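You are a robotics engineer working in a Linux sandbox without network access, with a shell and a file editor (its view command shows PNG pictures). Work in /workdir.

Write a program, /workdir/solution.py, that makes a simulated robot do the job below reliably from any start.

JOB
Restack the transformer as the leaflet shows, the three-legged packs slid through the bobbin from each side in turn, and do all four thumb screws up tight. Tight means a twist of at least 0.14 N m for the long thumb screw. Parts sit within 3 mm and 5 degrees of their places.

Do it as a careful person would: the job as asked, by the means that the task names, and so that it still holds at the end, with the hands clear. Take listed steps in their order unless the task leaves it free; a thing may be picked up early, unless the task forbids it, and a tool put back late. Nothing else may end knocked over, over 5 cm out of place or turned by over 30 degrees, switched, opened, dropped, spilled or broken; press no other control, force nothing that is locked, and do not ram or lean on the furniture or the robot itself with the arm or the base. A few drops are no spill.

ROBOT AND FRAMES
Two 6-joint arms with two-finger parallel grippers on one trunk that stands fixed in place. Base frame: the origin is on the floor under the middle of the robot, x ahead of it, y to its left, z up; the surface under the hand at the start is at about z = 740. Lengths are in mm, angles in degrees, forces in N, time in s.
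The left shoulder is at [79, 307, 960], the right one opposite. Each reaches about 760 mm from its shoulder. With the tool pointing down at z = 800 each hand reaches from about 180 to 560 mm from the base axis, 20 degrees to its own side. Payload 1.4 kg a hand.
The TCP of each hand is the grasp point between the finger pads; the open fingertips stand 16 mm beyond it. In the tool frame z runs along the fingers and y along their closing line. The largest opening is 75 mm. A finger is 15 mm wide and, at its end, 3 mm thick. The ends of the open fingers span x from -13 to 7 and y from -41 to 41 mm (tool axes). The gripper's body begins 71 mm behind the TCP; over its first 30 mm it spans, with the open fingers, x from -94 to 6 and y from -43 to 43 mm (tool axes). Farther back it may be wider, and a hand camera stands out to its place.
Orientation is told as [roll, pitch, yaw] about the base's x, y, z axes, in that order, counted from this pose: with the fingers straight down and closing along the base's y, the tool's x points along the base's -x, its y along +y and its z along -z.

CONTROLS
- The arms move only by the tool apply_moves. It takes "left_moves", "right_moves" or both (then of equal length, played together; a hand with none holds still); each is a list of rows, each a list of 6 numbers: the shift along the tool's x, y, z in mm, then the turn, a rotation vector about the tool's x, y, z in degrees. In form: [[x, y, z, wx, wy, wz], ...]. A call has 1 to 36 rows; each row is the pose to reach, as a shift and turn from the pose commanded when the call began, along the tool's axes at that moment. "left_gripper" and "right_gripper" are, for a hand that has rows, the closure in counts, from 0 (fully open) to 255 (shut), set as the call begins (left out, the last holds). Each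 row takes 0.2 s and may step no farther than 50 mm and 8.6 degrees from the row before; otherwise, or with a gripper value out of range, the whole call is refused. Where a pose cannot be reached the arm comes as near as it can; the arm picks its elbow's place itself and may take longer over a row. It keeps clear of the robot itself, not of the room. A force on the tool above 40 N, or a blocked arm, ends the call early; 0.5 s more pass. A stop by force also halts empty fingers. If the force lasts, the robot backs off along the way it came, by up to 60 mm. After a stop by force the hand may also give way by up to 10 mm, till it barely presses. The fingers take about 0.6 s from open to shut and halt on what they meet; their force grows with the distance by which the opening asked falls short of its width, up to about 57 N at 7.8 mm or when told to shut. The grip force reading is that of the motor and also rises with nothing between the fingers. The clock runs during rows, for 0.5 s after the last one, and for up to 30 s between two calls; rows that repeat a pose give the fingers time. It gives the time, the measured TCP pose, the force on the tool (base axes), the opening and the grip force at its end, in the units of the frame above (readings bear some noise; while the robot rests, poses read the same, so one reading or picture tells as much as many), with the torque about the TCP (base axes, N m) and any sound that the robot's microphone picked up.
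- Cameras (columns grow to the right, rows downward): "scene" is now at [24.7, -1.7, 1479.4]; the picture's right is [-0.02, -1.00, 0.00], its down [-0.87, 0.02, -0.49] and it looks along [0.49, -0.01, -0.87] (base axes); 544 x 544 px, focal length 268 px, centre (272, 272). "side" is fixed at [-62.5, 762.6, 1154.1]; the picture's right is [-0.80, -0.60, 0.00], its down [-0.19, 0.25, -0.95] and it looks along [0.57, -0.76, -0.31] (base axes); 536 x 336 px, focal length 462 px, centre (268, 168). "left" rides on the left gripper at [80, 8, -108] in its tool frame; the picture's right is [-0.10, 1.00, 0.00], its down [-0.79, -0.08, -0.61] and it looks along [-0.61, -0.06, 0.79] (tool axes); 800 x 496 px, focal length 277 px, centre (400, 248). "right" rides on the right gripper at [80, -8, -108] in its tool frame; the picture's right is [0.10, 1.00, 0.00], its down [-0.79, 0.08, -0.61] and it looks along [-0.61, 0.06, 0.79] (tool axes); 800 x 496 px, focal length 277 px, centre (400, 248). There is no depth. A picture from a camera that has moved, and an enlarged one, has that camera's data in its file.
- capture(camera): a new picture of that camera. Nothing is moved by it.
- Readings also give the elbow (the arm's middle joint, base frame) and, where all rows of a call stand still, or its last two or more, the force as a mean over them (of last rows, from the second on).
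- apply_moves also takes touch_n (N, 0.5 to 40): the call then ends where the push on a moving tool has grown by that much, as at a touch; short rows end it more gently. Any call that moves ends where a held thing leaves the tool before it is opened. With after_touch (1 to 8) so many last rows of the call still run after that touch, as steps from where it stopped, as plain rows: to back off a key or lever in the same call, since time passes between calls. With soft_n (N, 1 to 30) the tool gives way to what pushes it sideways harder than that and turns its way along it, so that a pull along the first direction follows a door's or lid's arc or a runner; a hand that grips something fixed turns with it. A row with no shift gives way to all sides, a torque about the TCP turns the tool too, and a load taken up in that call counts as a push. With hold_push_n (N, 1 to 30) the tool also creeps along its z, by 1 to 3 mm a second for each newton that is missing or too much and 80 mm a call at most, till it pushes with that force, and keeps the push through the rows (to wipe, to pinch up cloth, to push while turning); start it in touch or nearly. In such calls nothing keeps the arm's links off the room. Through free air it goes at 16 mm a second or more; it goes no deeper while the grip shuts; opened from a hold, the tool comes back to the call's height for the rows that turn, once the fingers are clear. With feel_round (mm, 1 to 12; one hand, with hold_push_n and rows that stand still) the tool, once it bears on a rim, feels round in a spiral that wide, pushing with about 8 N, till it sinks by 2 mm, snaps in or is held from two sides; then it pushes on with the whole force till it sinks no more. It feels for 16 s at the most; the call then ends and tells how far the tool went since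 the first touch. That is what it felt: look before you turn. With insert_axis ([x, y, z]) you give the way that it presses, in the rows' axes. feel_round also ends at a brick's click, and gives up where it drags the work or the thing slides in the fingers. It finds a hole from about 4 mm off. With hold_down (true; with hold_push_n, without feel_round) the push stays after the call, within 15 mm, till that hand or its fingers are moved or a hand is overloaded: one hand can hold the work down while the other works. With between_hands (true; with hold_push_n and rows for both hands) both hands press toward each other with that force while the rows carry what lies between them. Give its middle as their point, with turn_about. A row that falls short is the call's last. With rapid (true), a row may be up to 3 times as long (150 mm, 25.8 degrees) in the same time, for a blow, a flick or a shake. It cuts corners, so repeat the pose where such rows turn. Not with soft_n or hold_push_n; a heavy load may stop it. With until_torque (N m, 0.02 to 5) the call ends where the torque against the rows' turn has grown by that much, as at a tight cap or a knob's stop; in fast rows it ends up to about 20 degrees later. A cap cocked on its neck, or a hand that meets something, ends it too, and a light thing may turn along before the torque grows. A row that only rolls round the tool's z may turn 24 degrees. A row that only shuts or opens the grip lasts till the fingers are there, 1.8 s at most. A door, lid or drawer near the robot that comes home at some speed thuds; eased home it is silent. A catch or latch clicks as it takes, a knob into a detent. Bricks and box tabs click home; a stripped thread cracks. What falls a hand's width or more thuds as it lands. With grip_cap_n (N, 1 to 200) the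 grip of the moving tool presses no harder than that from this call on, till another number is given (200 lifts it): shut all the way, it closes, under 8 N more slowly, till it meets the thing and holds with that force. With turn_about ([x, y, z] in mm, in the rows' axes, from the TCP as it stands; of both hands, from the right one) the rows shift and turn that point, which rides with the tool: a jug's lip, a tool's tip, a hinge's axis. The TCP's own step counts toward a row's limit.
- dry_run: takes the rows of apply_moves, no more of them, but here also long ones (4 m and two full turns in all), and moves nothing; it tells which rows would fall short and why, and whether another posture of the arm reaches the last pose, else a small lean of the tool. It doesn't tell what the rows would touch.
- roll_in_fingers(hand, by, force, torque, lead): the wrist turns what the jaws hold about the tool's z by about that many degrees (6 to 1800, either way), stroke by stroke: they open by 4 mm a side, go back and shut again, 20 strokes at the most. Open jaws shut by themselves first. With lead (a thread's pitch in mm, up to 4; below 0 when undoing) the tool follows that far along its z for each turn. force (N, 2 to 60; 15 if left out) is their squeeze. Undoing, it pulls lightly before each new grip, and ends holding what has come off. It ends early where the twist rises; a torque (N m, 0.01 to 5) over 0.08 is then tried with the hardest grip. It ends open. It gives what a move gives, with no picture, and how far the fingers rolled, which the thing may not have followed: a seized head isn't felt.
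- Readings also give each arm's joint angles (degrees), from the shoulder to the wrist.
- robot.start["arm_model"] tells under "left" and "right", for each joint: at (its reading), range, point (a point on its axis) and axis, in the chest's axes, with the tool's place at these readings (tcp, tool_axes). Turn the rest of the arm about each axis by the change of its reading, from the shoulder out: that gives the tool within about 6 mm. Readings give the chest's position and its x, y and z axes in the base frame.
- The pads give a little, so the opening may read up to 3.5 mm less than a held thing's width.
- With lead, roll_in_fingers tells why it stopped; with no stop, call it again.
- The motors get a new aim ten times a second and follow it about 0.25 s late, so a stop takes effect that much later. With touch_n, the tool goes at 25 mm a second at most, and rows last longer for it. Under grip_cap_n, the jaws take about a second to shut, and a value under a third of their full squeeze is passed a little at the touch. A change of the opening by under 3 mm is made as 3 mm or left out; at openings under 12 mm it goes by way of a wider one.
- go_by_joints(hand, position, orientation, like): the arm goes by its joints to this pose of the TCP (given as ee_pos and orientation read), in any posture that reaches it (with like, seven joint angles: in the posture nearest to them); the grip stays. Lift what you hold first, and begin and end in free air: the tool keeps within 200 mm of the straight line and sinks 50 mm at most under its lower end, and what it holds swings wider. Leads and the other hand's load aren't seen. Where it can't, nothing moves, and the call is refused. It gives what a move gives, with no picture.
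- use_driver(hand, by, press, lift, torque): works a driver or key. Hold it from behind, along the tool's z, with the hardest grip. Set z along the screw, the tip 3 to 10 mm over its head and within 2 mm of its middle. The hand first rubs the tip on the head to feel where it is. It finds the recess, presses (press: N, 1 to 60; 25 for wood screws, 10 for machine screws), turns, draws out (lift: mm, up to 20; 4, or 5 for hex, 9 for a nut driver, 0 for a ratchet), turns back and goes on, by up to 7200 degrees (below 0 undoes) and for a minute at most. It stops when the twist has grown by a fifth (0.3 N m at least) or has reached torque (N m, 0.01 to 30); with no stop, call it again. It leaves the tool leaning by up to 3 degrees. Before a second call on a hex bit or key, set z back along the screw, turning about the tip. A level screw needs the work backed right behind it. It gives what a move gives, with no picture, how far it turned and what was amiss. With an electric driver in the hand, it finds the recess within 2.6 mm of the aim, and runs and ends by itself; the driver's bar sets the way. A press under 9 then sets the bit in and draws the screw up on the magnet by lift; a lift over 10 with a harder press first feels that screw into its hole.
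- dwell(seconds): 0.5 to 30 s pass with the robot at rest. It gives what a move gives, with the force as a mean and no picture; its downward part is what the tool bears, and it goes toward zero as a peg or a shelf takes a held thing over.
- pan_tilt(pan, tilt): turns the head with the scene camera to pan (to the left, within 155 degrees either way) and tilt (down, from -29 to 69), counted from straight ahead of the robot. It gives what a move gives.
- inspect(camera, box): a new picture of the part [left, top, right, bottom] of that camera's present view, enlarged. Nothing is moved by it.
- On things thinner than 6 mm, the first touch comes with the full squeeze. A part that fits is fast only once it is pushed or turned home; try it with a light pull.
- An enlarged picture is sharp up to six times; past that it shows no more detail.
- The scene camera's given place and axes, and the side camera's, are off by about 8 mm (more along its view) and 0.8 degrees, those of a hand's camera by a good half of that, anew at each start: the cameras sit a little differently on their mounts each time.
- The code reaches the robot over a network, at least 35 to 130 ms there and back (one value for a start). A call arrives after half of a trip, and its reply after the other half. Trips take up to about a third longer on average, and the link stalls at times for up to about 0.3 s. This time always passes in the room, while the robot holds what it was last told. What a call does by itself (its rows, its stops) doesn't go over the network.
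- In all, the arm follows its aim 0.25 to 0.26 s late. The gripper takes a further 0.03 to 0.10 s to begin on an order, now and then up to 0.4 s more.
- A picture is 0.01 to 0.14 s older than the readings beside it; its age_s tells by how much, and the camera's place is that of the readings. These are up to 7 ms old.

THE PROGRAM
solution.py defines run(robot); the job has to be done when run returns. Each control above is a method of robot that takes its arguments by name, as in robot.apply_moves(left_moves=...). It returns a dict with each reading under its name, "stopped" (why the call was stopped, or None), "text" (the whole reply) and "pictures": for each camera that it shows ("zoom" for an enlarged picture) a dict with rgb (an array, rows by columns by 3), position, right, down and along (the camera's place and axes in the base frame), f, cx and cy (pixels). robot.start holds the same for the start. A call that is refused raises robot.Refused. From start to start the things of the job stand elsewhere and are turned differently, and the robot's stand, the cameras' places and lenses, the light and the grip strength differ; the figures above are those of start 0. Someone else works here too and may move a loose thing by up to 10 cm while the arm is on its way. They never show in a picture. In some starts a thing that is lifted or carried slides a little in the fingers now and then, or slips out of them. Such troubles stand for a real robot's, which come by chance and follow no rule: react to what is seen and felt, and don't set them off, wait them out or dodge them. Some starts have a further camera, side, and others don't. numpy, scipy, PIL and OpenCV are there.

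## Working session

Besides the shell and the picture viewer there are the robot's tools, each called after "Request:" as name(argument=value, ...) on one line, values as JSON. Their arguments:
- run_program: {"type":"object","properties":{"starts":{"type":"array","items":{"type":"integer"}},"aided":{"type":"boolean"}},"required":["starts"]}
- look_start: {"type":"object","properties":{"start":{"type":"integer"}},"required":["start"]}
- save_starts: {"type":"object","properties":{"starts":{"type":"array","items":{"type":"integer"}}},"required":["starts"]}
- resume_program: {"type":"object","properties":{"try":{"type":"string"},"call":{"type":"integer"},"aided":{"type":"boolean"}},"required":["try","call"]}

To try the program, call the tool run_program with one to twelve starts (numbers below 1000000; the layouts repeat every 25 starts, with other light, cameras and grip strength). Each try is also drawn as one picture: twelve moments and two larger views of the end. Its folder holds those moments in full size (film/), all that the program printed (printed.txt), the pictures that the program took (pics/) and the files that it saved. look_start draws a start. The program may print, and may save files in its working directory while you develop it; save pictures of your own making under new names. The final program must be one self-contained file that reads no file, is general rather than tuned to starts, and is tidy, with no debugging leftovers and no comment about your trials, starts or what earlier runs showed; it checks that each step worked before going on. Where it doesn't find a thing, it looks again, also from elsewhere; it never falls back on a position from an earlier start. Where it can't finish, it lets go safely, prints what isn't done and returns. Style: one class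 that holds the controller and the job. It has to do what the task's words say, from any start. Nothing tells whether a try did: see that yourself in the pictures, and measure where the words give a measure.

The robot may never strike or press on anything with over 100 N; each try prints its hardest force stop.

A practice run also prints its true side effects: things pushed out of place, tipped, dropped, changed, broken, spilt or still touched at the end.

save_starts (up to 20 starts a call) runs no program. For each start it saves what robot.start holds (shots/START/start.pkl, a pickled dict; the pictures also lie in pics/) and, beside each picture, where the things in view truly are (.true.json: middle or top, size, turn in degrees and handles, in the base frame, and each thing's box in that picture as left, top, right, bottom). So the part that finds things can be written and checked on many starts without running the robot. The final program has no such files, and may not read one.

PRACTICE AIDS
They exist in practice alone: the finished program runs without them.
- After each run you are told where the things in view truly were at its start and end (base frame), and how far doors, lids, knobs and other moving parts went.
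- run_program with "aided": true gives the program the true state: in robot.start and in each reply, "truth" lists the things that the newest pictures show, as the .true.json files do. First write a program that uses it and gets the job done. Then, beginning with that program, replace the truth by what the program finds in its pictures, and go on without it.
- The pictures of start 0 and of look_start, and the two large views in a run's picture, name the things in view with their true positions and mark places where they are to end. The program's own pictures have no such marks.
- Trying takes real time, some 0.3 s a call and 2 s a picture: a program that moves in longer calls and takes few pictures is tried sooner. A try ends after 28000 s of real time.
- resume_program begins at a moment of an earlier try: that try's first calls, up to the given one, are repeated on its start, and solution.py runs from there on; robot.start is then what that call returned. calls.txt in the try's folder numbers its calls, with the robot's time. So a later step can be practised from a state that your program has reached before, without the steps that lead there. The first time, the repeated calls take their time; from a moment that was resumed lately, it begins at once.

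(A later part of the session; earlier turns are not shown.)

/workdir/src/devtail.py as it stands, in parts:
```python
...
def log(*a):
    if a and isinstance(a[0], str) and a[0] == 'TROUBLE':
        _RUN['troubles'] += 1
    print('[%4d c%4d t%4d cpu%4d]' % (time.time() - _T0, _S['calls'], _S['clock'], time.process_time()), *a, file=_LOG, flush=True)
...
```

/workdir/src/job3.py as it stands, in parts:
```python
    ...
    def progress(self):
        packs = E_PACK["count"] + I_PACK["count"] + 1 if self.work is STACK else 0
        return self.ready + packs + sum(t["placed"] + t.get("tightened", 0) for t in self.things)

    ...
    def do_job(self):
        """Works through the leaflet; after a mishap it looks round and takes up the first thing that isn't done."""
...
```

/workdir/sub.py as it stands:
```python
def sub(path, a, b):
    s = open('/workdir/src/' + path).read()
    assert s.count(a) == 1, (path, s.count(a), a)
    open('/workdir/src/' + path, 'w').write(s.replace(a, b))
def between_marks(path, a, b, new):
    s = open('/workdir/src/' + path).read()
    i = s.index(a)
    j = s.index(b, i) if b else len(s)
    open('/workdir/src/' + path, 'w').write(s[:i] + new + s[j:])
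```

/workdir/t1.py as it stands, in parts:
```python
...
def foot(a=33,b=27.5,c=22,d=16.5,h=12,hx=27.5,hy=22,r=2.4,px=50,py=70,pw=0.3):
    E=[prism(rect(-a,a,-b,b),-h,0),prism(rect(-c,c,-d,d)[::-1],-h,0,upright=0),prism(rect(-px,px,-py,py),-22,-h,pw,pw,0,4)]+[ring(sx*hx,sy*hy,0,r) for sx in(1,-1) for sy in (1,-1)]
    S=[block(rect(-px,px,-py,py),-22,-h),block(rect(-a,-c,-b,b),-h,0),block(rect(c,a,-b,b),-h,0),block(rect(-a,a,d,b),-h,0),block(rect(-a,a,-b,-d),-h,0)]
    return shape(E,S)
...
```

```bash
cd /workdir && df -h /workdir | tail -1 && du -sh runs && sed -i 's/SEATED_Z, DROPPED_Z, RELEASE_Z = 54.5, 58.8, 76.0/SEATED_Z, DROPPED_Z, RELEASE_Z = 54.2, 58.8, 76.0/' src/parts.py && sed -i '/trace(self, hand, T, /d' src/job.py && cat > exp/full.py <<'EOF'
def main(job):
    job.do_job()
    log('END', job.progress())
BUDGET, TROUBLES = 4800, 8
EOF
./build.sh exp/full.py
grep -n "def .*(self" src/job*.py | wc -l
```

```text
/dev/vda        252G  2.6G   79G   4% /
1.2G	runs
141
```

Request:
run_program(starts=[0,1,2,3,4,5,6,7,8,9,10,11], aided=true)

```text
start 0: the program ran to its end; ended at 1111 s after 775 calls; force stops 0; side effects: none; picture: runs/031_start0/film.png
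truly, at the start (base frame, mm): wound bobbin middle [403.0, 68.0, 779.0], turned -15.0 degrees; straight core pack middle [415.0, 285.0, 763.0], turned -90.0 degrees; three-legged core pack middle [415.0, -135.0, 763.0], turned -90.0 degrees; straight core pack middle [415.0, -225.0, 763.0], turned -90.0 degrees; three-legged core pack middle [415.0, 195.0, 763.0], turned 90.0 degrees; straight core pack middle [520.0, 285.0, 763.0], turned -90.0 degrees; three-legged core pack middle [520.0, -135.0, 763.0], turned -90.0 degrees; straight core pack middle [520.0, -225.0, 763.0], turned -90.0 degrees; three-legged core pack middle [520.0, 195.0, 763.0], turned 90.0 degrees; clamp bracket middle [506.0, -349.0, 759.0], turned -158.0 degrees; clamp bracket middle [526.0, 440.0, 754.0], turned 172.0 degrees; long thumb screw middle [669.0, -81.0, 753.0], turned 0.0 degrees; long thumb screw middle [645.0, -159.0, 758.0], turned -40.0 degrees; long thumb screw middle [659.0, -13.0, 754.0], turned -26.0 degrees; long thumb screw middle [588.0, -223.0, 758.0], turned -163.0 degrees; transformer parts board middle [500.0, 30.0, 766.0], turned -90.0 degrees
truly, at the end (base frame, mm): wound bobbin middle [510.0, 30.0, 791.0], turned 91.0 degrees; straight core pack middle [510.0, 52.0, 778.0], turned -90.0 degrees; three-legged core pack middle [510.0, 25.0, 778.0], turned -90.0 degrees; straight core pack middle [521.0, 7.0, 802.0], turned -77.0 degrees; three-legged core pack middle [510.0, 36.0, 786.0], turned 90.0 degrees; straight core pack middle [510.0, 52.0, 794.0], turned -90.0 degrees; three-legged core pack middle [510.0, 25.0, 794.0], turned -90.0 degrees; straight core pack middle [510.0, 8.0, 786.0], turned -90.0 degrees; three-legged core pack middle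 [510.0, 38.0, 802.0], turned 93.0 degrees; clamp bracket middle [394.0, -51.0, 758.0], turned 110.0 degrees; clamp bracket middle [509.0, 57.0, 813.0], turned 92.0 degrees; long thumb screw middle [362.0, 45.0, 757.0], turned 151.0 degrees; long thumb screw middle [645.0, -159.0, 758.0], turned -40.0 degrees; long thumb screw middle [420.0, -23.0, 759.0], turned 175.0 degrees; long thumb screw middle [588.0, -223.0, 758.0], turned -163.0 degrees; khaki work shorts middle [478.0, -694.0, 775.0], its own corners (two of the hem, then the upper outer ends) [[465.0, -742.0, 741.0], [586.0, -734.0, 741.0], [595.0, -626.0, 744.0], [447.0, -602.0, 743.0]], the middle of its top edge [551.0, -673.0, 741.0], 17% lying open
Not done: the next bracket and all that follows it are not in place (no hand can take a bracket).

start 1: the program ran to its end; ended at 58 s after 112 calls; force stops 0; side effects: none; picture: runs/031_start1/film.png
truly, at the start (base frame, mm): wound bobbin middle [261.0, 6.0, 779.0], turned 18.0 degrees; straight core pack middle [315.0, 185.0, 763.0], turned -90.0 degrees; three-legged core pack middle [315.0, -235.0, 763.0], turned -90.0 degrees; straight core pack middle [315.0, -325.0, 763.0], turned -90.0 degrees; three-legged core pack middle [315.0, 96.0, 763.0], turned 90.0 degrees; straight core pack middle [420.0, 185.0, 763.0], turned -90.0 degrees; three-legged core pack middle [420.0, -235.0, 763.0], turned -90.0 degrees; straight core pack middle [420.0, -325.0, 763.0], turned -90.0 degrees; three-legged core pack middle [420.0, 96.0, 763.0], turned 90.0 degrees; clamp bracket middle [252.0, -395.0, 759.0], turned -18.0 degrees; clamp bracket middle [435.0, 294.0, 759.0], turned 74.0 degrees; long thumb screw middle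 [429.0, -290.0, 758.0], turned -109.0 degrees; long thumb screw middle [595.0, -59.0, 746.0], turned 42.0 degrees; long thumb screw middle [312.0, -383.0, 758.0], turned -119.0 degrees; long thumb screw middle [496.0, -344.0, 758.0], turned -141.0 degrees; transformer foot middle [410.0, -70.0, 763.0], turned -90.0 degrees
truly, at the end (base frame, mm): wound bobbin middle [261.0, 6.0, 779.0], turned 18.0 degrees; straight core pack middle [315.0, 185.0, 763.0], turned -90.0 degrees; three-legged core pack middle [315.0, -235.0, 763.0], turned -90.0 degrees; straight core pack middle [315.0, -325.0, 763.0], turned -90.0 degrees; three-legged core pack middle [315.0, 96.0, 763.0], turned 90.0 degrees; straight core pack middle [420.0, 185.0, 763.0], turned -90.0 degrees; three-legged core pack middle [420.0, -235.0, 763.0], turned -90.0 degrees; straight core pack middle [420.0, -325.0, 763.0], turned -90.0 degrees; three-legged core pack middle [420.0, 96.0, 763.0], turned 90.0 degrees; clamp bracket middle [252.0, -395.0, 759.0], turned -18.0 degrees; clamp bracket middle [435.0, 294.0, 759.0], turned 74.0 degrees; long thumb screw middle [429.0, -290.0, 758.0], turned -109.0 degrees; long thumb screw middle [595.0, -59.0, 746.0], turned 42.0 degrees; long thumb screw middle [312.0, -383.0, 758.0], turned -119.0 degrees; long thumb screw middle [496.0, -344.0, 758.0], turned -141.0 degrees; towel middle [423.0, 650.0, 760.0], its own corners [[353.0, 693.0, 741.0], [310.0, 598.0, 756.0], [568.0, 609.0, 741.0], [519.0, 739.0, 741.0]], 28% lying open
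ile "solution.py", line 2125, in advance
    self.set_up()
    ~~~~~~~~~~~^^
  File "solution.py", line 1337, in set_up
    self.find_foot()
    ~~~~~~~~~~~~~~^^
  File "solution.py", line 1222, in find_foot
    self.reply = self.robot.pan_tilt(pan=pan, tilt=tilt)
                 ~~~~~~~~~~~~~~~~~~~^^^^^^^^^^^^^^^^^^^^
  File "solution.py", line 2211, in call
    raise Enough()
<run_path>.Enough

start 2: the program ran to its end; ended at 1531 s after 917 calls; force stops 0; side effects: tf screw3 is still touched; picture: runs/031_start2/film.png
truly, at the start (base frame, mm): wound bobbin middle [420.0, 115.0, 779.0], turned -86.0 degrees; straight core pack middle [415.0, 285.0, 763.0], turned -90.0 degrees; three-legged core pack middle [415.0, -135.0, 763.0], turned -90.0 degrees; straight core pack middle [415.0, -225.0, 763.0], turned -90.0 degrees; three-legged core pack middle [415.0, 195.0, 763.0], turned 90.0 degrees; straight core pack middle [520.0, 285.0, 763.0], turned -90.0 degrees; three-legged core pack middle [520.0, -135.0, 763.0], turned -90.0 degrees; straight core pack middle [520.0, -225.0, 763.0], turned -90.0 degrees; three-legged core pack middle [520.0, 195.0, 763.0], turned 90.0 degrees; clamp bracket middle [527.0, -379.0, 747.0], turned 81.0 degrees; clamp bracket middle [438.0, 346.0, 759.0], turned -38.0 degrees; long thumb screw middle [578.0, -260.0, 758.0], turned -49.0 degrees; long thumb screw middle [476.0, -268.0, 758.0], turned -52.0 degrees; long thumb screw middle [345.0, -276.0, 754.0], turned 156.0 degrees; long thumb screw middle [529.0, -251.0, 758.0], turned 78.0 degrees; transformer parts board middle [500.0, 30.0, 766.0], turned -90.0 degrees
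truly, at the end (base frame, mm): wound bobbin middle [510.0, 31.0, 791.0], turned -90.0 degrees; straight core pack middle [510.0, 53.0, 794.0], turned 90.0 degrees; three-legged core pack middle [510.0, 25.0, 778.0], turned -91.0 degrees; straight core pack middle [510.0, 8.0, 786.0], turned -90.0 degrees; three-legged core pack middle [510.0, 36.0, 786.0], turned 90.0 degrees; straight core pack middle [509.0, 53.0, 778.0], turned 89.0 degrees; three-legged core pack middle [510.0, 25.0, 794.0], turned -90.0 degrees; straight core pack middle [509.0, 8.0, 802.0], turned -90.0 degrees; three-legged core pack middle [510.0, 36.0, 802.0], turned 90.0 degrees; clamp bracket middle [510.0, 55.0, 813.0], turned 89.0 degrees; clamp bracket middle [516.0, -8.0, 813.0], turned -58.0 degrees; long thumb screw middle [482.0, 9.0, 801.0], turned -26.0 degrees; long thumb screw middle [483.0, 53.0, 806.0], turned -105.0 degrees; long thumb screw middle [537.0, 8.0, 801.0], turned -177.0 degrees; long thumb screw middle [538.0, 52.0, 801.0], turned -171.0 degrees; transformer foot middle [510.0, 30.0, 763.0], turned -91.0 degrees
solution.py", line 962, in follow
    return self.send(hand, angles, **options)
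           ~~~~~~~~~^^^^^^^^^^^^^^^^^^^^^^^^^
  File "solution.py", line 944, in send
    self.reply = self.robot.apply_moves(**{hand + "_moves": rows}, **options)
                 ~~~~~~~~~~~~~~~~~~~~~~^^^^^^^^^^^^^^^^^^^^^^^^^^^^^^^^^^^^^^
  File "solution.py", line 2211, in call
    raise Enough()
<run_path>.Enough

start 3: the program ran to its end; ended at 1295 s after 767 calls; force stops 0; side effects: none; picture: runs/031_start3/film.png
truly, at the start (base frame, mm): wound bobbin middle [405.0, 49.0, 779.0], turned -14.0 degrees; straight core pack middle [415.0, 285.0, 763.0], turned -90.0 degrees; three-legged core pack middle [415.0, -135.0, 763.0], turned -90.0 degrees; straight core pack middle [415.0, -225.0, 763.0], turned -90.0 degrees; three-legged core pack middle [415.0, 195.0, 763.0], turned 90.0 degrees; straight core pack middle [520.0, 285.0, 763.0], turned -90.0 degrees; three-legged core pack middle [520.0, -135.0, 763.0], turned -90.0 degrees; straight core pack middle [520.0, -225.0, 763.0], turned -90.0 degrees; three-legged core pack middle [520.0, 195.0, 763.0], turned 90.0 degrees; clamp bracket middle [498.0, -334.0, 759.0], turned 125.0 degrees; clamp bracket middle [416.0, 383.0, 759.0], turned 18.0 degrees; long thumb screw middle [655.0, -265.0, 754.0], turned -18.0 degrees; long thumb screw middle [556.0, -264.0, 758.0], turned 15.0 degrees; long thumb screw middle [626.0, 86.0, 758.0], turned 27.0 degrees; long thumb screw middle [510.0, -192.0, 758.0], turned -112.0 degrees; transformer parts board middle [500.0, 30.0, 766.0], turned -90.0 degrees
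truly, at the end (base frame, mm): wound bobbin middle [510.0, 31.0, 791.0], turned 90.0 degrees; straight core pack middle [510.0, 54.0, 794.0], turned -92.0 degrees; three-legged core pack middle [511.0, 25.0, 778.0], turned -90.0 degrees; straight core pack middle [511.0, 10.0, 802.0], turned -90.0 degrees; three-legged core pack middle [511.0, 38.0, 786.0], turned 89.0 degrees; straight core pack middle [510.0, 54.0, 778.0], turned -88.0 degrees; three-legged core pack middle [510.0, 24.0, 794.0], turned -89.0 degrees; straight core pack middle [510.0, 8.0, 786.0], turned -88.0 degrees; three-legged core pack middle [510.0, 38.0, 802.0], turned 88.0 degrees; clamp bracket middle [524.0, -15.0, 803.0], turned -32.0 degrees; clamp bracket middle [500.0, 78.0, 799.0], turned 150.0 degrees; long thumb screw middle [658.0, -266.0, 753.0], turned -21.0 degrees; long thumb screw middle [538.0, 9.0, 807.0], turned -100.0 degrees; long thumb screw middle [362.0, -50.0, 757.0], turned 91.0 degrees; long thumb screw middle [485.0, 63.0, 829.0], turned -107.0 degrees; transformer foot middle [510.0, 31.0, 763.0], turned -90.0 degrees
solution.py", line 962, in follow
    return self.send(hand, angles, **options)
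           ~~~~~~~~~^^^^^^^^^^^^^^^^^^^^^^^^^
  File "solution.py", line 944, in send
    self.reply = self.robot.apply_moves(**{hand + "_moves": rows}, **options)
                 ~~~~~~~~~~~~~~~~~~~~~~^^^^^^^^^^^^^^^^^^^^^^^^^^^^^^^^^^^^^^
  File "solution.py", line 2211, in call
    raise Enough()
<run_path>.Enough

start 4: the program ran to its end; ended at 56 s after 112 calls; force stops 0; side effects: none; picture: runs/031_start4/film.png
truly, at the start (base frame, mm): wound bobbin middle [310.0, 20.0, 779.0], turned -50.0 degrees; straight core pack middle [315.0, 285.0, 763.0], turned -90.0 degrees; three-legged core pack middle [315.0, -135.0, 763.0], turned -90.0 degrees; straight core pack middle [315.0, -225.0, 763.0], turned -90.0 degrees; three-legged core pack middle [315.0, 196.0, 763.0], turned 90.0 degrees; straight core pack middle [420.0, 285.0, 763.0], turned -90.0 degrees; three-legged core pack middle [420.0, -135.0, 763.0], turned -90.0 degrees; straight core pack middle [420.0, -225.0, 763.0], turned -90.0 degrees; three-legged core pack middle [420.0, 196.0, 763.0], turned 90.0 degrees; clamp bracket middle [354.0, -379.0, 755.0], turned 156.0 degrees; clamp bracket middle [292.0, 403.0, 759.0], turned -78.0 degrees; long thumb screw middle [378.0, -262.0, 758.0], turned 7.0 degrees; long thumb screw middle [266.0, -286.0, 758.0], turned -179.0 degrees; long thumb screw middle [574.0, 40.0, 746.0], turned -11.0 degrees; long thumb screw middle [332.0, -257.0, 758.0], turned 119.0 degrees; transformer foot middle [410.0, 30.0, 763.0], turned -90.0 degrees
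truly, at the end (base frame, mm): wound bobbin middle [310.0, 20.0, 779.0], turned -50.0 degrees; straight core pack middle [315.0, 285.0, 763.0], turned -90.0 degrees; three-legged core pack middle [315.0, -135.0, 763.0], turned -90.0 degrees; straight core pack middle [315.0, -225.0, 763.0], turned -90.0 degrees; three-legged core pack middle [315.0, 196.0, 763.0], turned 90.0 degrees; straight core pack middle [420.0, 285.0, 763.0], turned -90.0 degrees; three-legged core pack middle [420.0, -135.0, 763.0], turned -90.0 degrees; straight core pack middle [420.0, -225.0, 763.0], turned -90.0 degrees; three-legged core pack middle [420.0, 196.0, 763.0], turned 90.0 degrees; clamp bracket middle [354.0, -379.0, 755.0], turned 156.0 degrees; clamp bracket middle [292.0, 403.0, 759.0], turned -78.0 degrees; long thumb screw middle [378.0, -262.0, 758.0], turned 7.0 degrees; long thumb screw middle [266.0, -286.0, 758.0], turned -179.0 degrees; long thumb screw middle [574.0, 40.0, 746.0], turned -11.0 degrees; long thumb screw middle [332.0, -257.0, 758.0], turned 119.0 degrees; khaki work shorts middle [379.0, -694.0, 775.0], its own corners (two of the hem, then the upper outer ends) [[365.0, -742.0, 741.0], [486.0, -734.0, 741.0], [496.0, -626.0, 744.0], [347.0, -602.0, 743.0]], the middle of its top edge [451.0, -672.0, 741.0], 17% lying open
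ile "solution.py", line 2125, in advance
    self.set_up()
    ~~~~~~~~~~~^^
  File "solution.py", line 1337, in set_up
    self.find_foot()
    ~~~~~~~~~~~~~~^^
  File "solution.py", line 1222, in find_foot
    self.reply = self.robot.pan_tilt(pan=pan, tilt=tilt)
                 ~~~~~~~~~~~~~~~~~~~^^^^^^^^^^^^^^^^^^^^
  File "solution.py", line 2211, in call
    raise Enough()
<run_path>.Enough

start 5: the program ran to its end; ended at 1110 s after 654 calls; force stops 0; side effects: tf screw3 is still touched; picture: runs/031_start5/film.png
truly, at the start (base frame, mm): wound bobbin middle [443.0, 238.0, 779.0], turned 180.0 degrees; straight core pack middle [315.0, 385.0, 763.0], turned -90.0 degrees; three-legged core pack middle [315.0, -35.0, 763.0], turned -90.0 degrees; straight core pack middle [315.0, -125.0, 763.0], turned -90.0 degrees; three-legged core pack middle [315.0, 295.0, 763.0], turned 90.0 degrees; straight core pack middle [420.0, 385.0, 763.0], turned -90.0 degrees; three-legged core pack middle [420.0, -35.0, 763.0], turned -90.0 degrees; straight core pack middle [420.0, -125.0, 763.0], turned -90.0 degrees; three-legged core pack middle [420.0, 295.0, 763.0], turned 90.0 degrees; clamp bracket middle [298.0, -245.0, 759.0], turned -165.0 degrees; clamp bracket middle [370.0, 554.0, 747.0], turned -56.0 degrees; long thumb screw middle [531.0, 243.0, 758.0], turned -20.0 degrees; long thumb screw middle [493.0, -196.0, 758.0], turned 136.0 degrees; long thumb screw middle [554.0, -50.0, 754.0], turned -97.0 degrees; long thumb screw middle [555.0, -198.0, 754.0], turned -43.0 degrees; transformer foot middle [410.0, 130.0, 763.0], turned -90.0 degrees
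truly, at the end (base frame, mm): wound bobbin middle [410.0, 130.0, 791.0], turned -90.0 degrees; straight core pack middle [410.0, 152.0, 778.0], turned 90.0 degrees; three-legged core pack middle [410.0, 136.0, 802.0], turned 90.0 degrees; straight core pack middle [410.0, 108.0, 802.0], turned -90.0 degrees; three-legged core pack middle [410.0, 135.0, 786.0], turned 90.0 degrees; straight core pack middle [410.0, 152.0, 794.0], turned 90.0 degrees; three-legged core pack middle [410.0, 124.0, 778.0], turned -90.0 degrees; straight core pack middle [410.0, 108.0, 786.0], turned -90.0 degrees; three-legged core pack middle [410.0, 124.0, 794.0], turned -90.0 degrees; clamp bracket middle [410.0, 105.0, 813.0], turned -90.0 degrees; clamp bracket middle [409.0, 154.0, 813.0], turned 89.0 degrees; long thumb screw middle [531.0, 244.0, 758.0], turned 40.0 degrees; long thumb screw middle [438.0, 108.0, 806.0], turned -148.0 degrees; long thumb screw middle [383.0, 152.0, 806.0], turned 132.0 degrees; long thumb screw middle [253.0, 543.0, 979.0], turned 96.0 degrees; khaki work shorts middle [378.0, -594.0, 775.0], its own corners (two of the hem, then the upper outer ends) [[365.0, -642.0, 741.0], [486.0, -634.0, 741.0], [495.0, -526.0, 744.0], [347.0, -502.0, 743.0]], the middle of its top edge [451.0, -573.0, 741.0], 17% lying open
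Not done: the next thumb screw and all that follows it are not in place (no free way for the left hand).
While standing clear: no free way for the left hand

start 6: the program ran to its end; ended at 58 s after 112 calls; force stops 0; side effects: none; picture: runs/031_start6/film.png
truly, at the start (base frame, mm): wound bobbin middle [318.0, 151.0, 779.0], turned 92.0 degrees; straight core pack middle [315.0, 335.0, 763.0], turned -90.0 degrees; three-legged core pack middle [315.0, -85.0, 763.0], turned -90.0 degrees; straight core pack middle [315.0, -175.0, 763.0], turned -90.0 degrees; three-legged core pack middle [315.0, 245.0, 763.0], turned 90.0 degrees; straight core pack middle [420.0, 335.0, 763.0], turned -90.0 degrees; three-legged core pack middle [420.0, -85.0, 763.0], turned -90.0 degrees; straight core pack middle [420.0, -175.0, 763.0], turned -90.0 degrees; three-legged core pack middle [420.0, 245.0, 763.0], turned 90.0 degrees; clamp bracket middle [478.0, -283.0, 759.0], turned -168.0 degrees; clamp bracket middle [447.0, 474.0, 758.0], turned 52.0 degrees; long thumb screw middle [566.0, 1.0, 753.0], turned -24.0 degrees; long thumb screw middle [488.0, -86.0, 758.0], turned 39.0 degrees; long thumb screw middle [222.0, -27.0, 746.0], turned 166.0 degrees; long thumb screw middle [293.0, -137.0, 758.0], turned -98.0 degrees; transformer foot middle [410.0, 80.0, 763.0], turned -90.0 degrees
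truly, at the end (base frame, mm): wound bobbin middle [318.0, 151.0, 779.0], turned 92.0 degrees; straight core pack middle [315.0, 335.0, 763.0], turned -90.0 degrees; three-legged core pack middle [315.0, -85.0, 763.0], turned -90.0 degrees; straight core pack middle [315.0, -175.0, 763.0], turned -90.0 degrees; three-legged core pack middle [315.0, 245.0, 763.0], turned 90.0 degrees; straight core pack middle [420.0, 335.0, 763.0], turned -90.0 degrees; three-legged core pack middle [420.0, -85.0, 763.0], turned -90.0 degrees; straight core pack middle [420.0, -175.0, 763.0], turned -90.0 degrees; three-legged core pack middle [420.0, 245.0, 763.0], turned 90.0 degrees; clamp bracket middle [478.0, -283.0, 759.0], turned -168.0 degrees; clamp bracket middle [447.0, 474.0, 758.0], turned 52.0 degrees; long thumb screw middle [566.0, 1.0, 753.0], turned -24.0 degrees; long thumb screw middle [488.0, -86.0, 758.0], turned 39.0 degrees; long thumb screw middle [222.0, -27.0, 746.0], turned 166.0 degrees; long thumb screw middle [293.0, -137.0, 758.0], turned -98.0 degrees; khaki work shorts middle [378.0, -644.0, 775.0], its own corners (two of the hem, then the upper outer ends) [[365.0, -692.0, 741.0], [486.0, -684.0, 741.0], [495.0, -576.0, 744.0], [347.0, -552.0, 743.0]], the middle of its top edge [451.0, -623.0, 741.0], 17% lying open
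ile "solution.py", line 2125, in advance
    self.set_up()
    ~~~~~~~~~~~^^
  File "solution.py", line 1337, in set_up
    self.find_foot()
    ~~~~~~~~~~~~~~^^
  File "solution.py", line 1222, in find_foot
    self.reply = self.robot.pan_tilt(pan=pan, tilt=tilt)
                 ~~~~~~~~~~~~~~~~~~~^^^^^^^^^^^^^^^^^^^^
  File "solution.py", line 2211, in call
    raise Enough()
<run_path>.Enough

start 7: the program ran to its end; ended at 61 s after 112 calls; force stops 0; side effects: none; picture: runs/031_start7/film.png
truly, at the start (base frame, mm): wound bobbin middle [545.0, 184.0, 779.0], turned -85.0 degrees; straight core pack middle [415.0, 335.0, 763.0], turned -90.0 degrees; three-legged core pack middle [415.0, -85.0, 763.0], turned -90.0 degrees; straight core pack middle [415.0, -175.0, 763.0], turned -90.0 degrees; three-legged core pack middle [415.0, 245.0, 763.0], turned 90.0 degrees; straight core pack middle [520.0, 335.0, 763.0], turned -90.0 degrees; three-legged core pack middle [520.0, -85.0, 763.0], turned -90.0 degrees; straight core pack middle [520.0, -175.0, 763.0], turned -90.0 degrees; three-legged core pack middle [520.0, 245.0, 763.0], turned 90.0 degrees; clamp bracket middle [564.0, -322.0, 756.0], turned 153.0 degrees; clamp bracket middle [548.0, 464.0, 759.0], turned 39.0 degrees; long thumb screw middle [666.0, -23.0, 752.0], turned 35.0 degrees; long thumb screw middle [612.0, 90.0, 758.0], turned 86.0 degrees; long thumb screw middle [456.0, -207.0, 758.0], turned 9.0 degrees; long thumb screw middle [362.0, -229.0, 758.0], turned 178.0 degrees; transformer parts board middle [500.0, 80.0, 766.0], turned -90.0 degrees
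truly, at the end (base frame, mm): wound bobbin middle [545.0, 184.0, 779.0], turned -85.0 degrees; straight core pack middle [415.0, 335.0, 763.0], turned -90.0 degrees; three-legged core pack middle [415.0, -85.0, 763.0], turned -90.0 degrees; straight core pack middle [415.0, -175.0, 763.0], turned -90.0 degrees; three-legged core pack middle [415.0, 245.0, 763.0], turned 90.0 degrees; straight core pack middle [520.0, 335.0, 763.0], turned -90.0 degrees; three-legged core pack middle [520.0, -85.0, 763.0], turned -90.0 degrees; straight core pack middle [520.0, -175.0, 763.0], turned -90.0 degrees; three-legged core pack middle [520.0, 245.0, 763.0], turned 90.0 degrees; clamp bracket middle [564.0, -322.0, 756.0], turned 153.0 degrees; clamp bracket middle [548.0, 464.0, 759.0], turned 39.0 degrees; long thumb screw middle [666.0, -23.0, 752.0], turned 35.0 degrees; long thumb screw middle [612.0, 90.0, 758.0], turned 86.0 degrees; long thumb screw middle [456.0, -207.0, 758.0], turned 9.0 degrees; long thumb screw middle [362.0, -229.0, 758.0], turned 178.0 degrees; khaki work shorts middle [478.0, -644.0, 775.0], its own corners (two of the hem, then the upper outer ends) [[465.0, -692.0, 741.0], [586.0, -684.0, 741.0], [595.0, -576.0, 744.0], [447.0, -552.0, 743.0]], the middle of its top edge [551.0, -623.0, 741.0], 17% lying open
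ile "solution.py", line 2125, in advance
    self.set_up()
    ~~~~~~~~~~~^^
  File "solution.py", line 1337, in set_up
    self.find_foot()
    ~~~~~~~~~~~~~~^^
  File "solution.py", line 1222, in find_foot
    self.reply = self.robot.pan_tilt(pan=pan, tilt=tilt)
                 ~~~~~~~~~~~~~~~~~~~^^^^^^^^^^^^^^^^^^^^
  File "solution.py", line 2211, in call
    raise Enough()
<run_path>.Enough

start 8: the program ran to its end; ended at 63 s after 112 calls; force stops 0; side effects: none; picture: runs/031_start8/film.png
truly, at the start (base frame, mm): wound bobbin middle [492.0, 157.0, 779.0], turned -8.0 degrees; straight core pack middle [315.0, 285.0, 763.0], turned -90.0 degrees; three-legged core pack middle [315.0, -135.0, 763.0], turned -90.0 degrees; straight core pack middle [315.0, -225.0, 763.0], turned -90.0 degrees; three-legged core pack middle [315.0, 195.0, 763.0], turned 90.0 degrees; straight core pack middle [420.0, 285.0, 763.0], turned -90.0 degrees; three-legged core pack middle [420.0, -135.0, 763.0], turned -90.0 degrees; straight core pack middle [420.0, -225.0, 763.0], turned -90.0 degrees; three-legged core pack middle [420.0, 195.0, 763.0], turned 90.0 degrees; clamp bracket middle [455.0, -380.0, 747.0], turned 81.0 degrees; clamp bracket middle [388.0, 393.0, 759.0], turned 154.0 degrees; long thumb screw middle [543.0, 26.0, 763.0], turned -36.0 degrees; long thumb screw middle [556.0, -268.0, 754.0], turned -114.0 degrees; long thumb screw middle [494.0, -170.0, 758.0], turned 140.0 degrees; transformer parts board middle [400.0, 30.0, 766.0], turned -90.0 degrees; transformer foot middle [410.0, 30.0, 763.0], turned -90.0 degrees
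truly, at the end (base frame, mm): wound bobbin middle [492.0, 157.0, 779.0], turned -8.0 degrees; straight core pack middle [315.0, 285.0, 763.0], turned -90.0 degrees; three-legged core pack middle [315.0, -135.0, 763.0], turned -90.0 degrees; straight core pack middle [315.0, -225.0, 763.0], turned -90.0 degrees; three-legged core pack middle [315.0, 195.0, 763.0], turned 90.0 degrees; straight core pack middle [420.0, 285.0, 763.0], turned -90.0 degrees; three-legged core pack middle [420.0, -135.0, 763.0], turned -90.0 degrees; straight core pack middle [420.0, -225.0, 763.0], turned -90.0 degrees; three-legged core pack middle [420.0, 195.0, 763.0], turned 90.0 degrees; clamp bracket middle [455.0, -380.0, 747.0], turned 81.0 degrees; clamp bracket middle [388.0, 393.0, 759.0], turned 154.0 degrees; long thumb screw middle [543.0, 26.0, 763.0], turned -36.0 degrees; long thumb screw middle [556.0, -268.0, 754.0], turned -114.0 degrees; long thumb screw middle [494.0, -170.0, 758.0], turned 140.0 degrees; khaki work shorts middle [378.0, -694.0, 775.0], its own corners (two of the hem, then the upper outer ends) [[365.0, -742.0, 741.0], [486.0, -734.0, 741.0], [495.0, -626.0, 744.0], [347.0, -602.0, 743.0]], the middle of its top edge [451.0, -673.0, 741.0], 17% lying open; towel middle [423.0, 750.0, 760.0], its own corners [[353.0, 792.0, 741.0], [311.0, 698.0, 756.0], [568.0, 709.0, 741.0], [519.0, 838.0, 741.0]], 28% lying open
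ile "solution.py", line 2125, in advance
    self.set_up()
    ~~~~~~~~~~~^^
  File "solution.py", line 1337, in set_up
    self.find_foot()
    ~~~~~~~~~~~~~~^^
  File "solution.py", line 1222, in find_foot
    self.reply = self.robot.pan_tilt(pan=pan, tilt=tilt)
                 ~~~~~~~~~~~~~~~~~~~^^^^^^^^^^^^^^^^^^^^
  File "solution.py", line 2211, in call
    raise Enough()
<run_path>.Enough

start 9: the program ran to its end; ended at 402 s after 233 calls; force stops 0; side effects: none; picture: runs/031_start9/film.png
truly, at the start (base frame, mm): wound bobbin middle [308.0, 133.0, 779.0], turned -60.0 degrees; straight core pack middle [315.0, 385.0, 763.0], turned -90.0 degrees; three-legged core pack middle [315.0, -35.0, 763.0], turned -90.0 degrees; straight core pack middle [315.0, -125.0, 763.0], turned -90.0 degrees; three-legged core pack middle [315.0, 295.0, 763.0], turned 90.0 degrees; straight core pack middle [420.0, 385.0, 763.0], turned -90.0 degrees; three-legged core pack middle [420.0, -35.0, 763.0], turned -90.0 degrees; straight core pack middle [420.0, -125.0, 763.0], turned -90.0 degrees; three-legged core pack middle [420.0, 295.0, 763.0], turned 90.0 degrees; clamp bracket middle [508.0, -256.0, 759.0], turned 135.0 degrees; clamp bracket middle [348.0, 496.0, 759.0], turned -30.0 degrees; long thumb screw middle [389.0, -198.0, 758.0], turned -74.0 degrees; long thumb screw middle [274.0, -95.0, 758.0], turned -75.0 degrees; transformer foot middle [410.0, 130.0, 763.0], turned -90.0 degrees; transformer parts board middle [400.0, 130.0, 766.0], turned -90.0 degrees
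truly, at the end (base frame, mm): wound bobbin middle [411.0, 130.0, 791.0], turned -90.0 degrees; straight core pack middle [315.0, 385.0, 763.0], turned -90.0 degrees; three-legged core pack middle [315.0, -36.0, 763.0], turned -90.0 degrees; straight core pack middle [315.0, -125.0, 763.0], turned -90.0 degrees; three-legged core pack middle [315.0, 295.0, 763.0], turned 90.0 degrees; straight core pack middle [420.0, 385.0, 763.0], turned -90.0 degrees; three-legged core pack middle [420.0, -36.0, 763.0], turned -90.0 degrees; straight core pack middle [420.0, -125.0, 763.0], turned -90.0 degrees; three-legged core pack middle [420.0, 295.0, 763.0], turned 90.0 degrees; clamp bracket middle [508.0, -256.0, 759.0], turned 135.0 degrees; clamp bracket middle [348.0, 496.0, 759.0], turned -30.0 degrees; long thumb screw middle [389.0, -198.0, 758.0], turned -74.0 degrees; long thumb screw middle [274.0, -95.0, 758.0], turned -75.0 degrees; transformer parts board middle [400.0, 130.0, 766.0], turned -90.0 degrees; transformer foot middle [410.0, 130.0, 763.0], turned -90.0 degrees; khaki work shorts middle [378.0, -594.0, 775.0], its own corners (two of the hem, then the upper outer ends) [[365.0, -642.0, 741.0], [486.0, -634.0, 741.0], [495.0, -526.0, 744.0], [347.0, -502.0, 743.0]], the middle of its top edge [451.0, -573.0, 741.0], 17% lying open
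solution.py", line 962, in follow
    return self.send(hand, angles, **options)
           ~~~~~~~~~^^^^^^^^^^^^^^^^^^^^^^^^^
  File "solution.py", line 944, in send
    self.reply = self.robot.apply_moves(**{hand + "_moves": rows}, **options)
                 ~~~~~~~~~~~~~~~~~~~~~~^^^^^^^^^^^^^^^^^^^^^^^^^^^^^^^^^^^^^^
  File "solution.py", line 2211, in call
    raise Enough()
<run_path>.Enough

start 10: the program ran to its end; ended at 700 s after 350 calls; force stops 0; side effects: none; picture: runs/031_start10/film.png
truly, at the start (base frame, mm): wound bobbin middle [507.0, -50.0, 779.0], turned -167.0 degrees; straight core pack middle [315.0, 185.0, 763.0], turned -90.0 degrees; three-legged core pack middle [315.0, -235.0, 763.0], turned -90.0 degrees; straight core pack middle [315.0, -325.0, 763.0], turned -90.0 degrees; three-legged core pack middle [315.0, 95.0, 763.0], turned 90.0 degrees; straight core pack middle [420.0, 185.0, 763.0], turned -90.0 degrees; three-legged core pack middle [420.0, -235.0, 763.0], turned -90.0 degrees; straight core pack middle [420.0, -325.0, 763.0], turned -90.0 degrees; three-legged core pack middle [420.0, 95.0, 763.0], turned 90.0 degrees; clamp bracket middle [410.0, -427.0, 759.0], turned 100.0 degrees; clamp bracket middle [310.0, 349.0, 747.0], turned -82.0 degrees; long thumb screw middle [564.0, 5.0, 753.0], turned -28.0 degrees; long thumb screw middle [527.0, -384.0, 758.0], turned 99.0 degrees; long thumb screw middle [499.0, -287.0, 761.0], turned 56.0 degrees; long thumb screw middle [490.0, -262.0, 758.0], turned 18.0 degrees; transformer parts board middle [400.0, -70.0, 766.0], turned -90.0 degrees
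truly, at the end (base frame, mm): wound bobbin middle [410.0, -69.0, 791.0], turned -90.0 degrees; straight core pack middle [315.0, 185.0, 763.0], turned -90.0 degrees; three-legged core pack middle [410.0, -75.0, 794.0], turned -90.0 degrees; straight core pack middle [410.0, -92.0, 786.0], turned 90.0 degrees; three-legged core pack middle [410.0, -63.0, 786.0], turned 90.0 degrees; straight core pack middle [410.0, -47.0, 778.0], turned -90.0 degrees; three-legged core pack middle [410.0, -76.0, 778.0], turned -90.0 degrees; straight core pack middle [411.0, -47.0, 794.0], turned -90.0 degrees; three-legged core pack middle [420.0, 96.0, 763.0], turned 90.0 degrees; clamp bracket middle [410.0, -427.0, 759.0], turned 100.0 degrees; clamp bracket middle [310.0, 349.0, 747.0], turned -82.0 degrees; long thumb screw middle [564.0, 5.0, 753.0], turned -59.0 degrees; long thumb screw middle [527.0, -384.0, 758.0], turned 99.0 degrees; long thumb screw middle [499.0, -287.0, 761.0], turned 58.0 degrees; long thumb screw middle [490.0, -262.0, 758.0], turned 18.0 degrees; transformer parts board middle [400.0, -70.0, 766.0], turned -90.0 degrees
solution.py", line 962, in follow
    return self.send(hand, angles, **options)
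           ~~~~~~~~~^^^^^^^^^^^^^^^^^^^^^^^^^
  File "solution.py", line 944, in send
    self.reply = self.robot.apply_moves(**{hand + "_moves": rows}, **options)
                 ~~~~~~~~~~~~~~~~~~~~~~^^^^^^^^^^^^^^^^^^^^^^^^^^^^^^^^^^^^^^
  File "solution.py", line 2211, in call
    raise Enough()
<run_path>.Enough

start 11: the program ran to its end; ended at 629 s after 449 calls; force stops 0; side effects: none; picture: runs/031_start11/film.png
truly, at the start (base frame, mm): wound bobbin middle [561.0, -42.0, 779.0], turned 127.0 degrees; straight core pack middle [365.0, 235.0, 763.0], turned -90.0 degrees; three-legged core pack middle [365.0, -185.0, 763.0], turned -90.0 degrees; straight core pack middle [365.0, -275.0, 763.0], turned -90.0 degrees; three-legged core pack middle [365.0, 145.0, 763.0], turned 90.0 degrees; straight core pack middle [470.0, 235.0, 763.0], turned -90.0 degrees; three-legged core pack middle [470.0, -185.0, 763.0], turned -90.0 degrees; straight core pack middle [470.0, -275.0, 763.0], turned -90.0 degrees; three-legged core pack middle [470.0, 145.0, 763.0], turned 90.0 degrees; clamp bracket middle [565.0, -382.0, 759.0], turned 75.0 degrees; clamp bracket middle [481.0, 369.0, 759.0], turned -22.0 degrees; long thumb screw middle [297.0, -326.0, 754.0], turned 92.0 degrees; long thumb screw middle [534.0, -234.0, 758.0], turned -86.0 degrees; long thumb screw middle [623.0, -150.0, 746.0], turned 22.0 degrees; long thumb screw middle [439.0, -328.0, 758.0], turned 27.0 degrees; transformer foot middle [460.0, -20.0, 763.0], turned -90.0 degrees
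truly, at the end (base frame, mm): wound bobbin middle [460.0, -20.0, 791.0], turned 90.0 degrees; straight core pack middle [459.0, 2.0, 778.0], turned -90.0 degrees; three-legged core pack middle [460.0, -25.0, 778.0], turned -90.0 degrees; straight core pack middle [460.0, -42.0, 802.0], turned 90.0 degrees; three-legged core pack middle [460.0, -15.0, 786.0], turned 90.0 degrees; straight core pack middle [460.0, 2.0, 794.0], turned -90.0 degrees; three-legged core pack middle [460.0, -25.0, 794.0], turned -90.0 degrees; straight core pack middle [459.0, -42.0, 786.0], turned -90.0 degrees; three-legged core pack middle [460.0, -14.0, 802.0], turned 90.0 degrees; clamp bracket middle [460.0, 4.0, 813.0], turned 90.0 degrees; clamp bracket middle [459.0, -44.0, 813.0], turned -90.0 degrees; long thumb screw middle [297.0, -326.0, 754.0], turned 76.0 degrees; long thumb screw middle [534.0, -234.0, 758.0], turned -69.0 degrees; long thumb screw middle [623.0, -150.0, 746.0], turned 22.0 degrees; long thumb screw middle [487.0, -42.0, 806.0], turned -151.0 degrees; transformer parts board middle [450.0, -20.0, 766.0], turned -90.0 degrees
ints(hand=hand, position=self.reply[hand + "_ee_pos"],
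                 ~~~~~~~~~~~~~~~~~~~~~~~^^^^^^^^^^^^^^^^^^^^^^^^^^^^^^^^^^^^^^^^^^^^^^^^^^
                                         orientation=self.reply[hand + "_orientation"])
                                         ^^^^^^^^^^^^^^^^^^^^^^^^^^^^^^^^^^^^^^^^^^^^^^
  File "solution.py", line 2211, in call
    raise Enough()
<run_path>.Enough
```

```bash
cd /workdir; ls; ls runs | tail -20; wc -l src/*.py; cat lg.sh; cat build.sh; cat exp/full.py
```

```text
__pycache__
build.sh
dev.py
exp
lg.sh
mont.py
off.py
pics
runs
shots
solution.py
src
start0
sub.py
t1.py
t10.py
t11.py
t12.py
t13.py
t14.py
t15.py
t16.py
t17.py
t18.py
t19.py
t2.py
t20.py
t21.py
t22.py
t23.py
t24.py
t25.py
t26.py
t27.py
t28.py
t29.py
t3.py
t30.py
t31.py
t32.py
t33.py
t34.py
t35.py
t36.py
t37.py
t38.py
t39.py
t4.py
t40.py
t41.py
t5.py
t6.py
t7.py
t8.py
t9.py
tl.py
tmp
tr.py
023_start0
024_start0
025_start0
026_start0
027_start0
028_start0
029_start0
030_start0
031_start0
031_start1
031_start10
031_start11
031_start2
031_start3
031_start4
031_start5
031_start6
031_start7
031_start8
031_start9
   105 src/devtail.py
   512 src/job.py
   181 src/job0.py
   489 src/job2.py
   333 src/job3.py
   132 src/kin.py
   296 src/parts.py
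   408 src/vis.py
  2456 total
#!/bin/bash
# usage: lg.sh RUN [grep-pattern] : compact log
grep -v "^ \|Trace\|^<" /workdir/runs/$1/log.txt | sed 's/np.float64//g; s/array//g; s/ cpu *[0-9]*\]/]/; s/  */ /g' | grep -E "${2:-.}" | cut -c1-${W:-170}
#!/bin/bash
# usage: build.sh main_file [state.pkl]
cd /workdir
cat src/kin.py src/vis.py src/parts.py src/job.py $(ls src/job2.py src/job3.py 2>/dev/null) src/devtail.py $1 > solution.py
if [ -n "$2" ]; then echo "RESUME = '$(realpath $2)'" >> solution.py; else echo "RESUME = None" >> solution.py; fi
python3 -m py_compile solution.py && python3 -m pyflakes solution.py 2>/dev/null
true
def main(job):
    job.do_job()
    log('END', job.progress())
BUDGET, TROUBLES = 4800, 8
```

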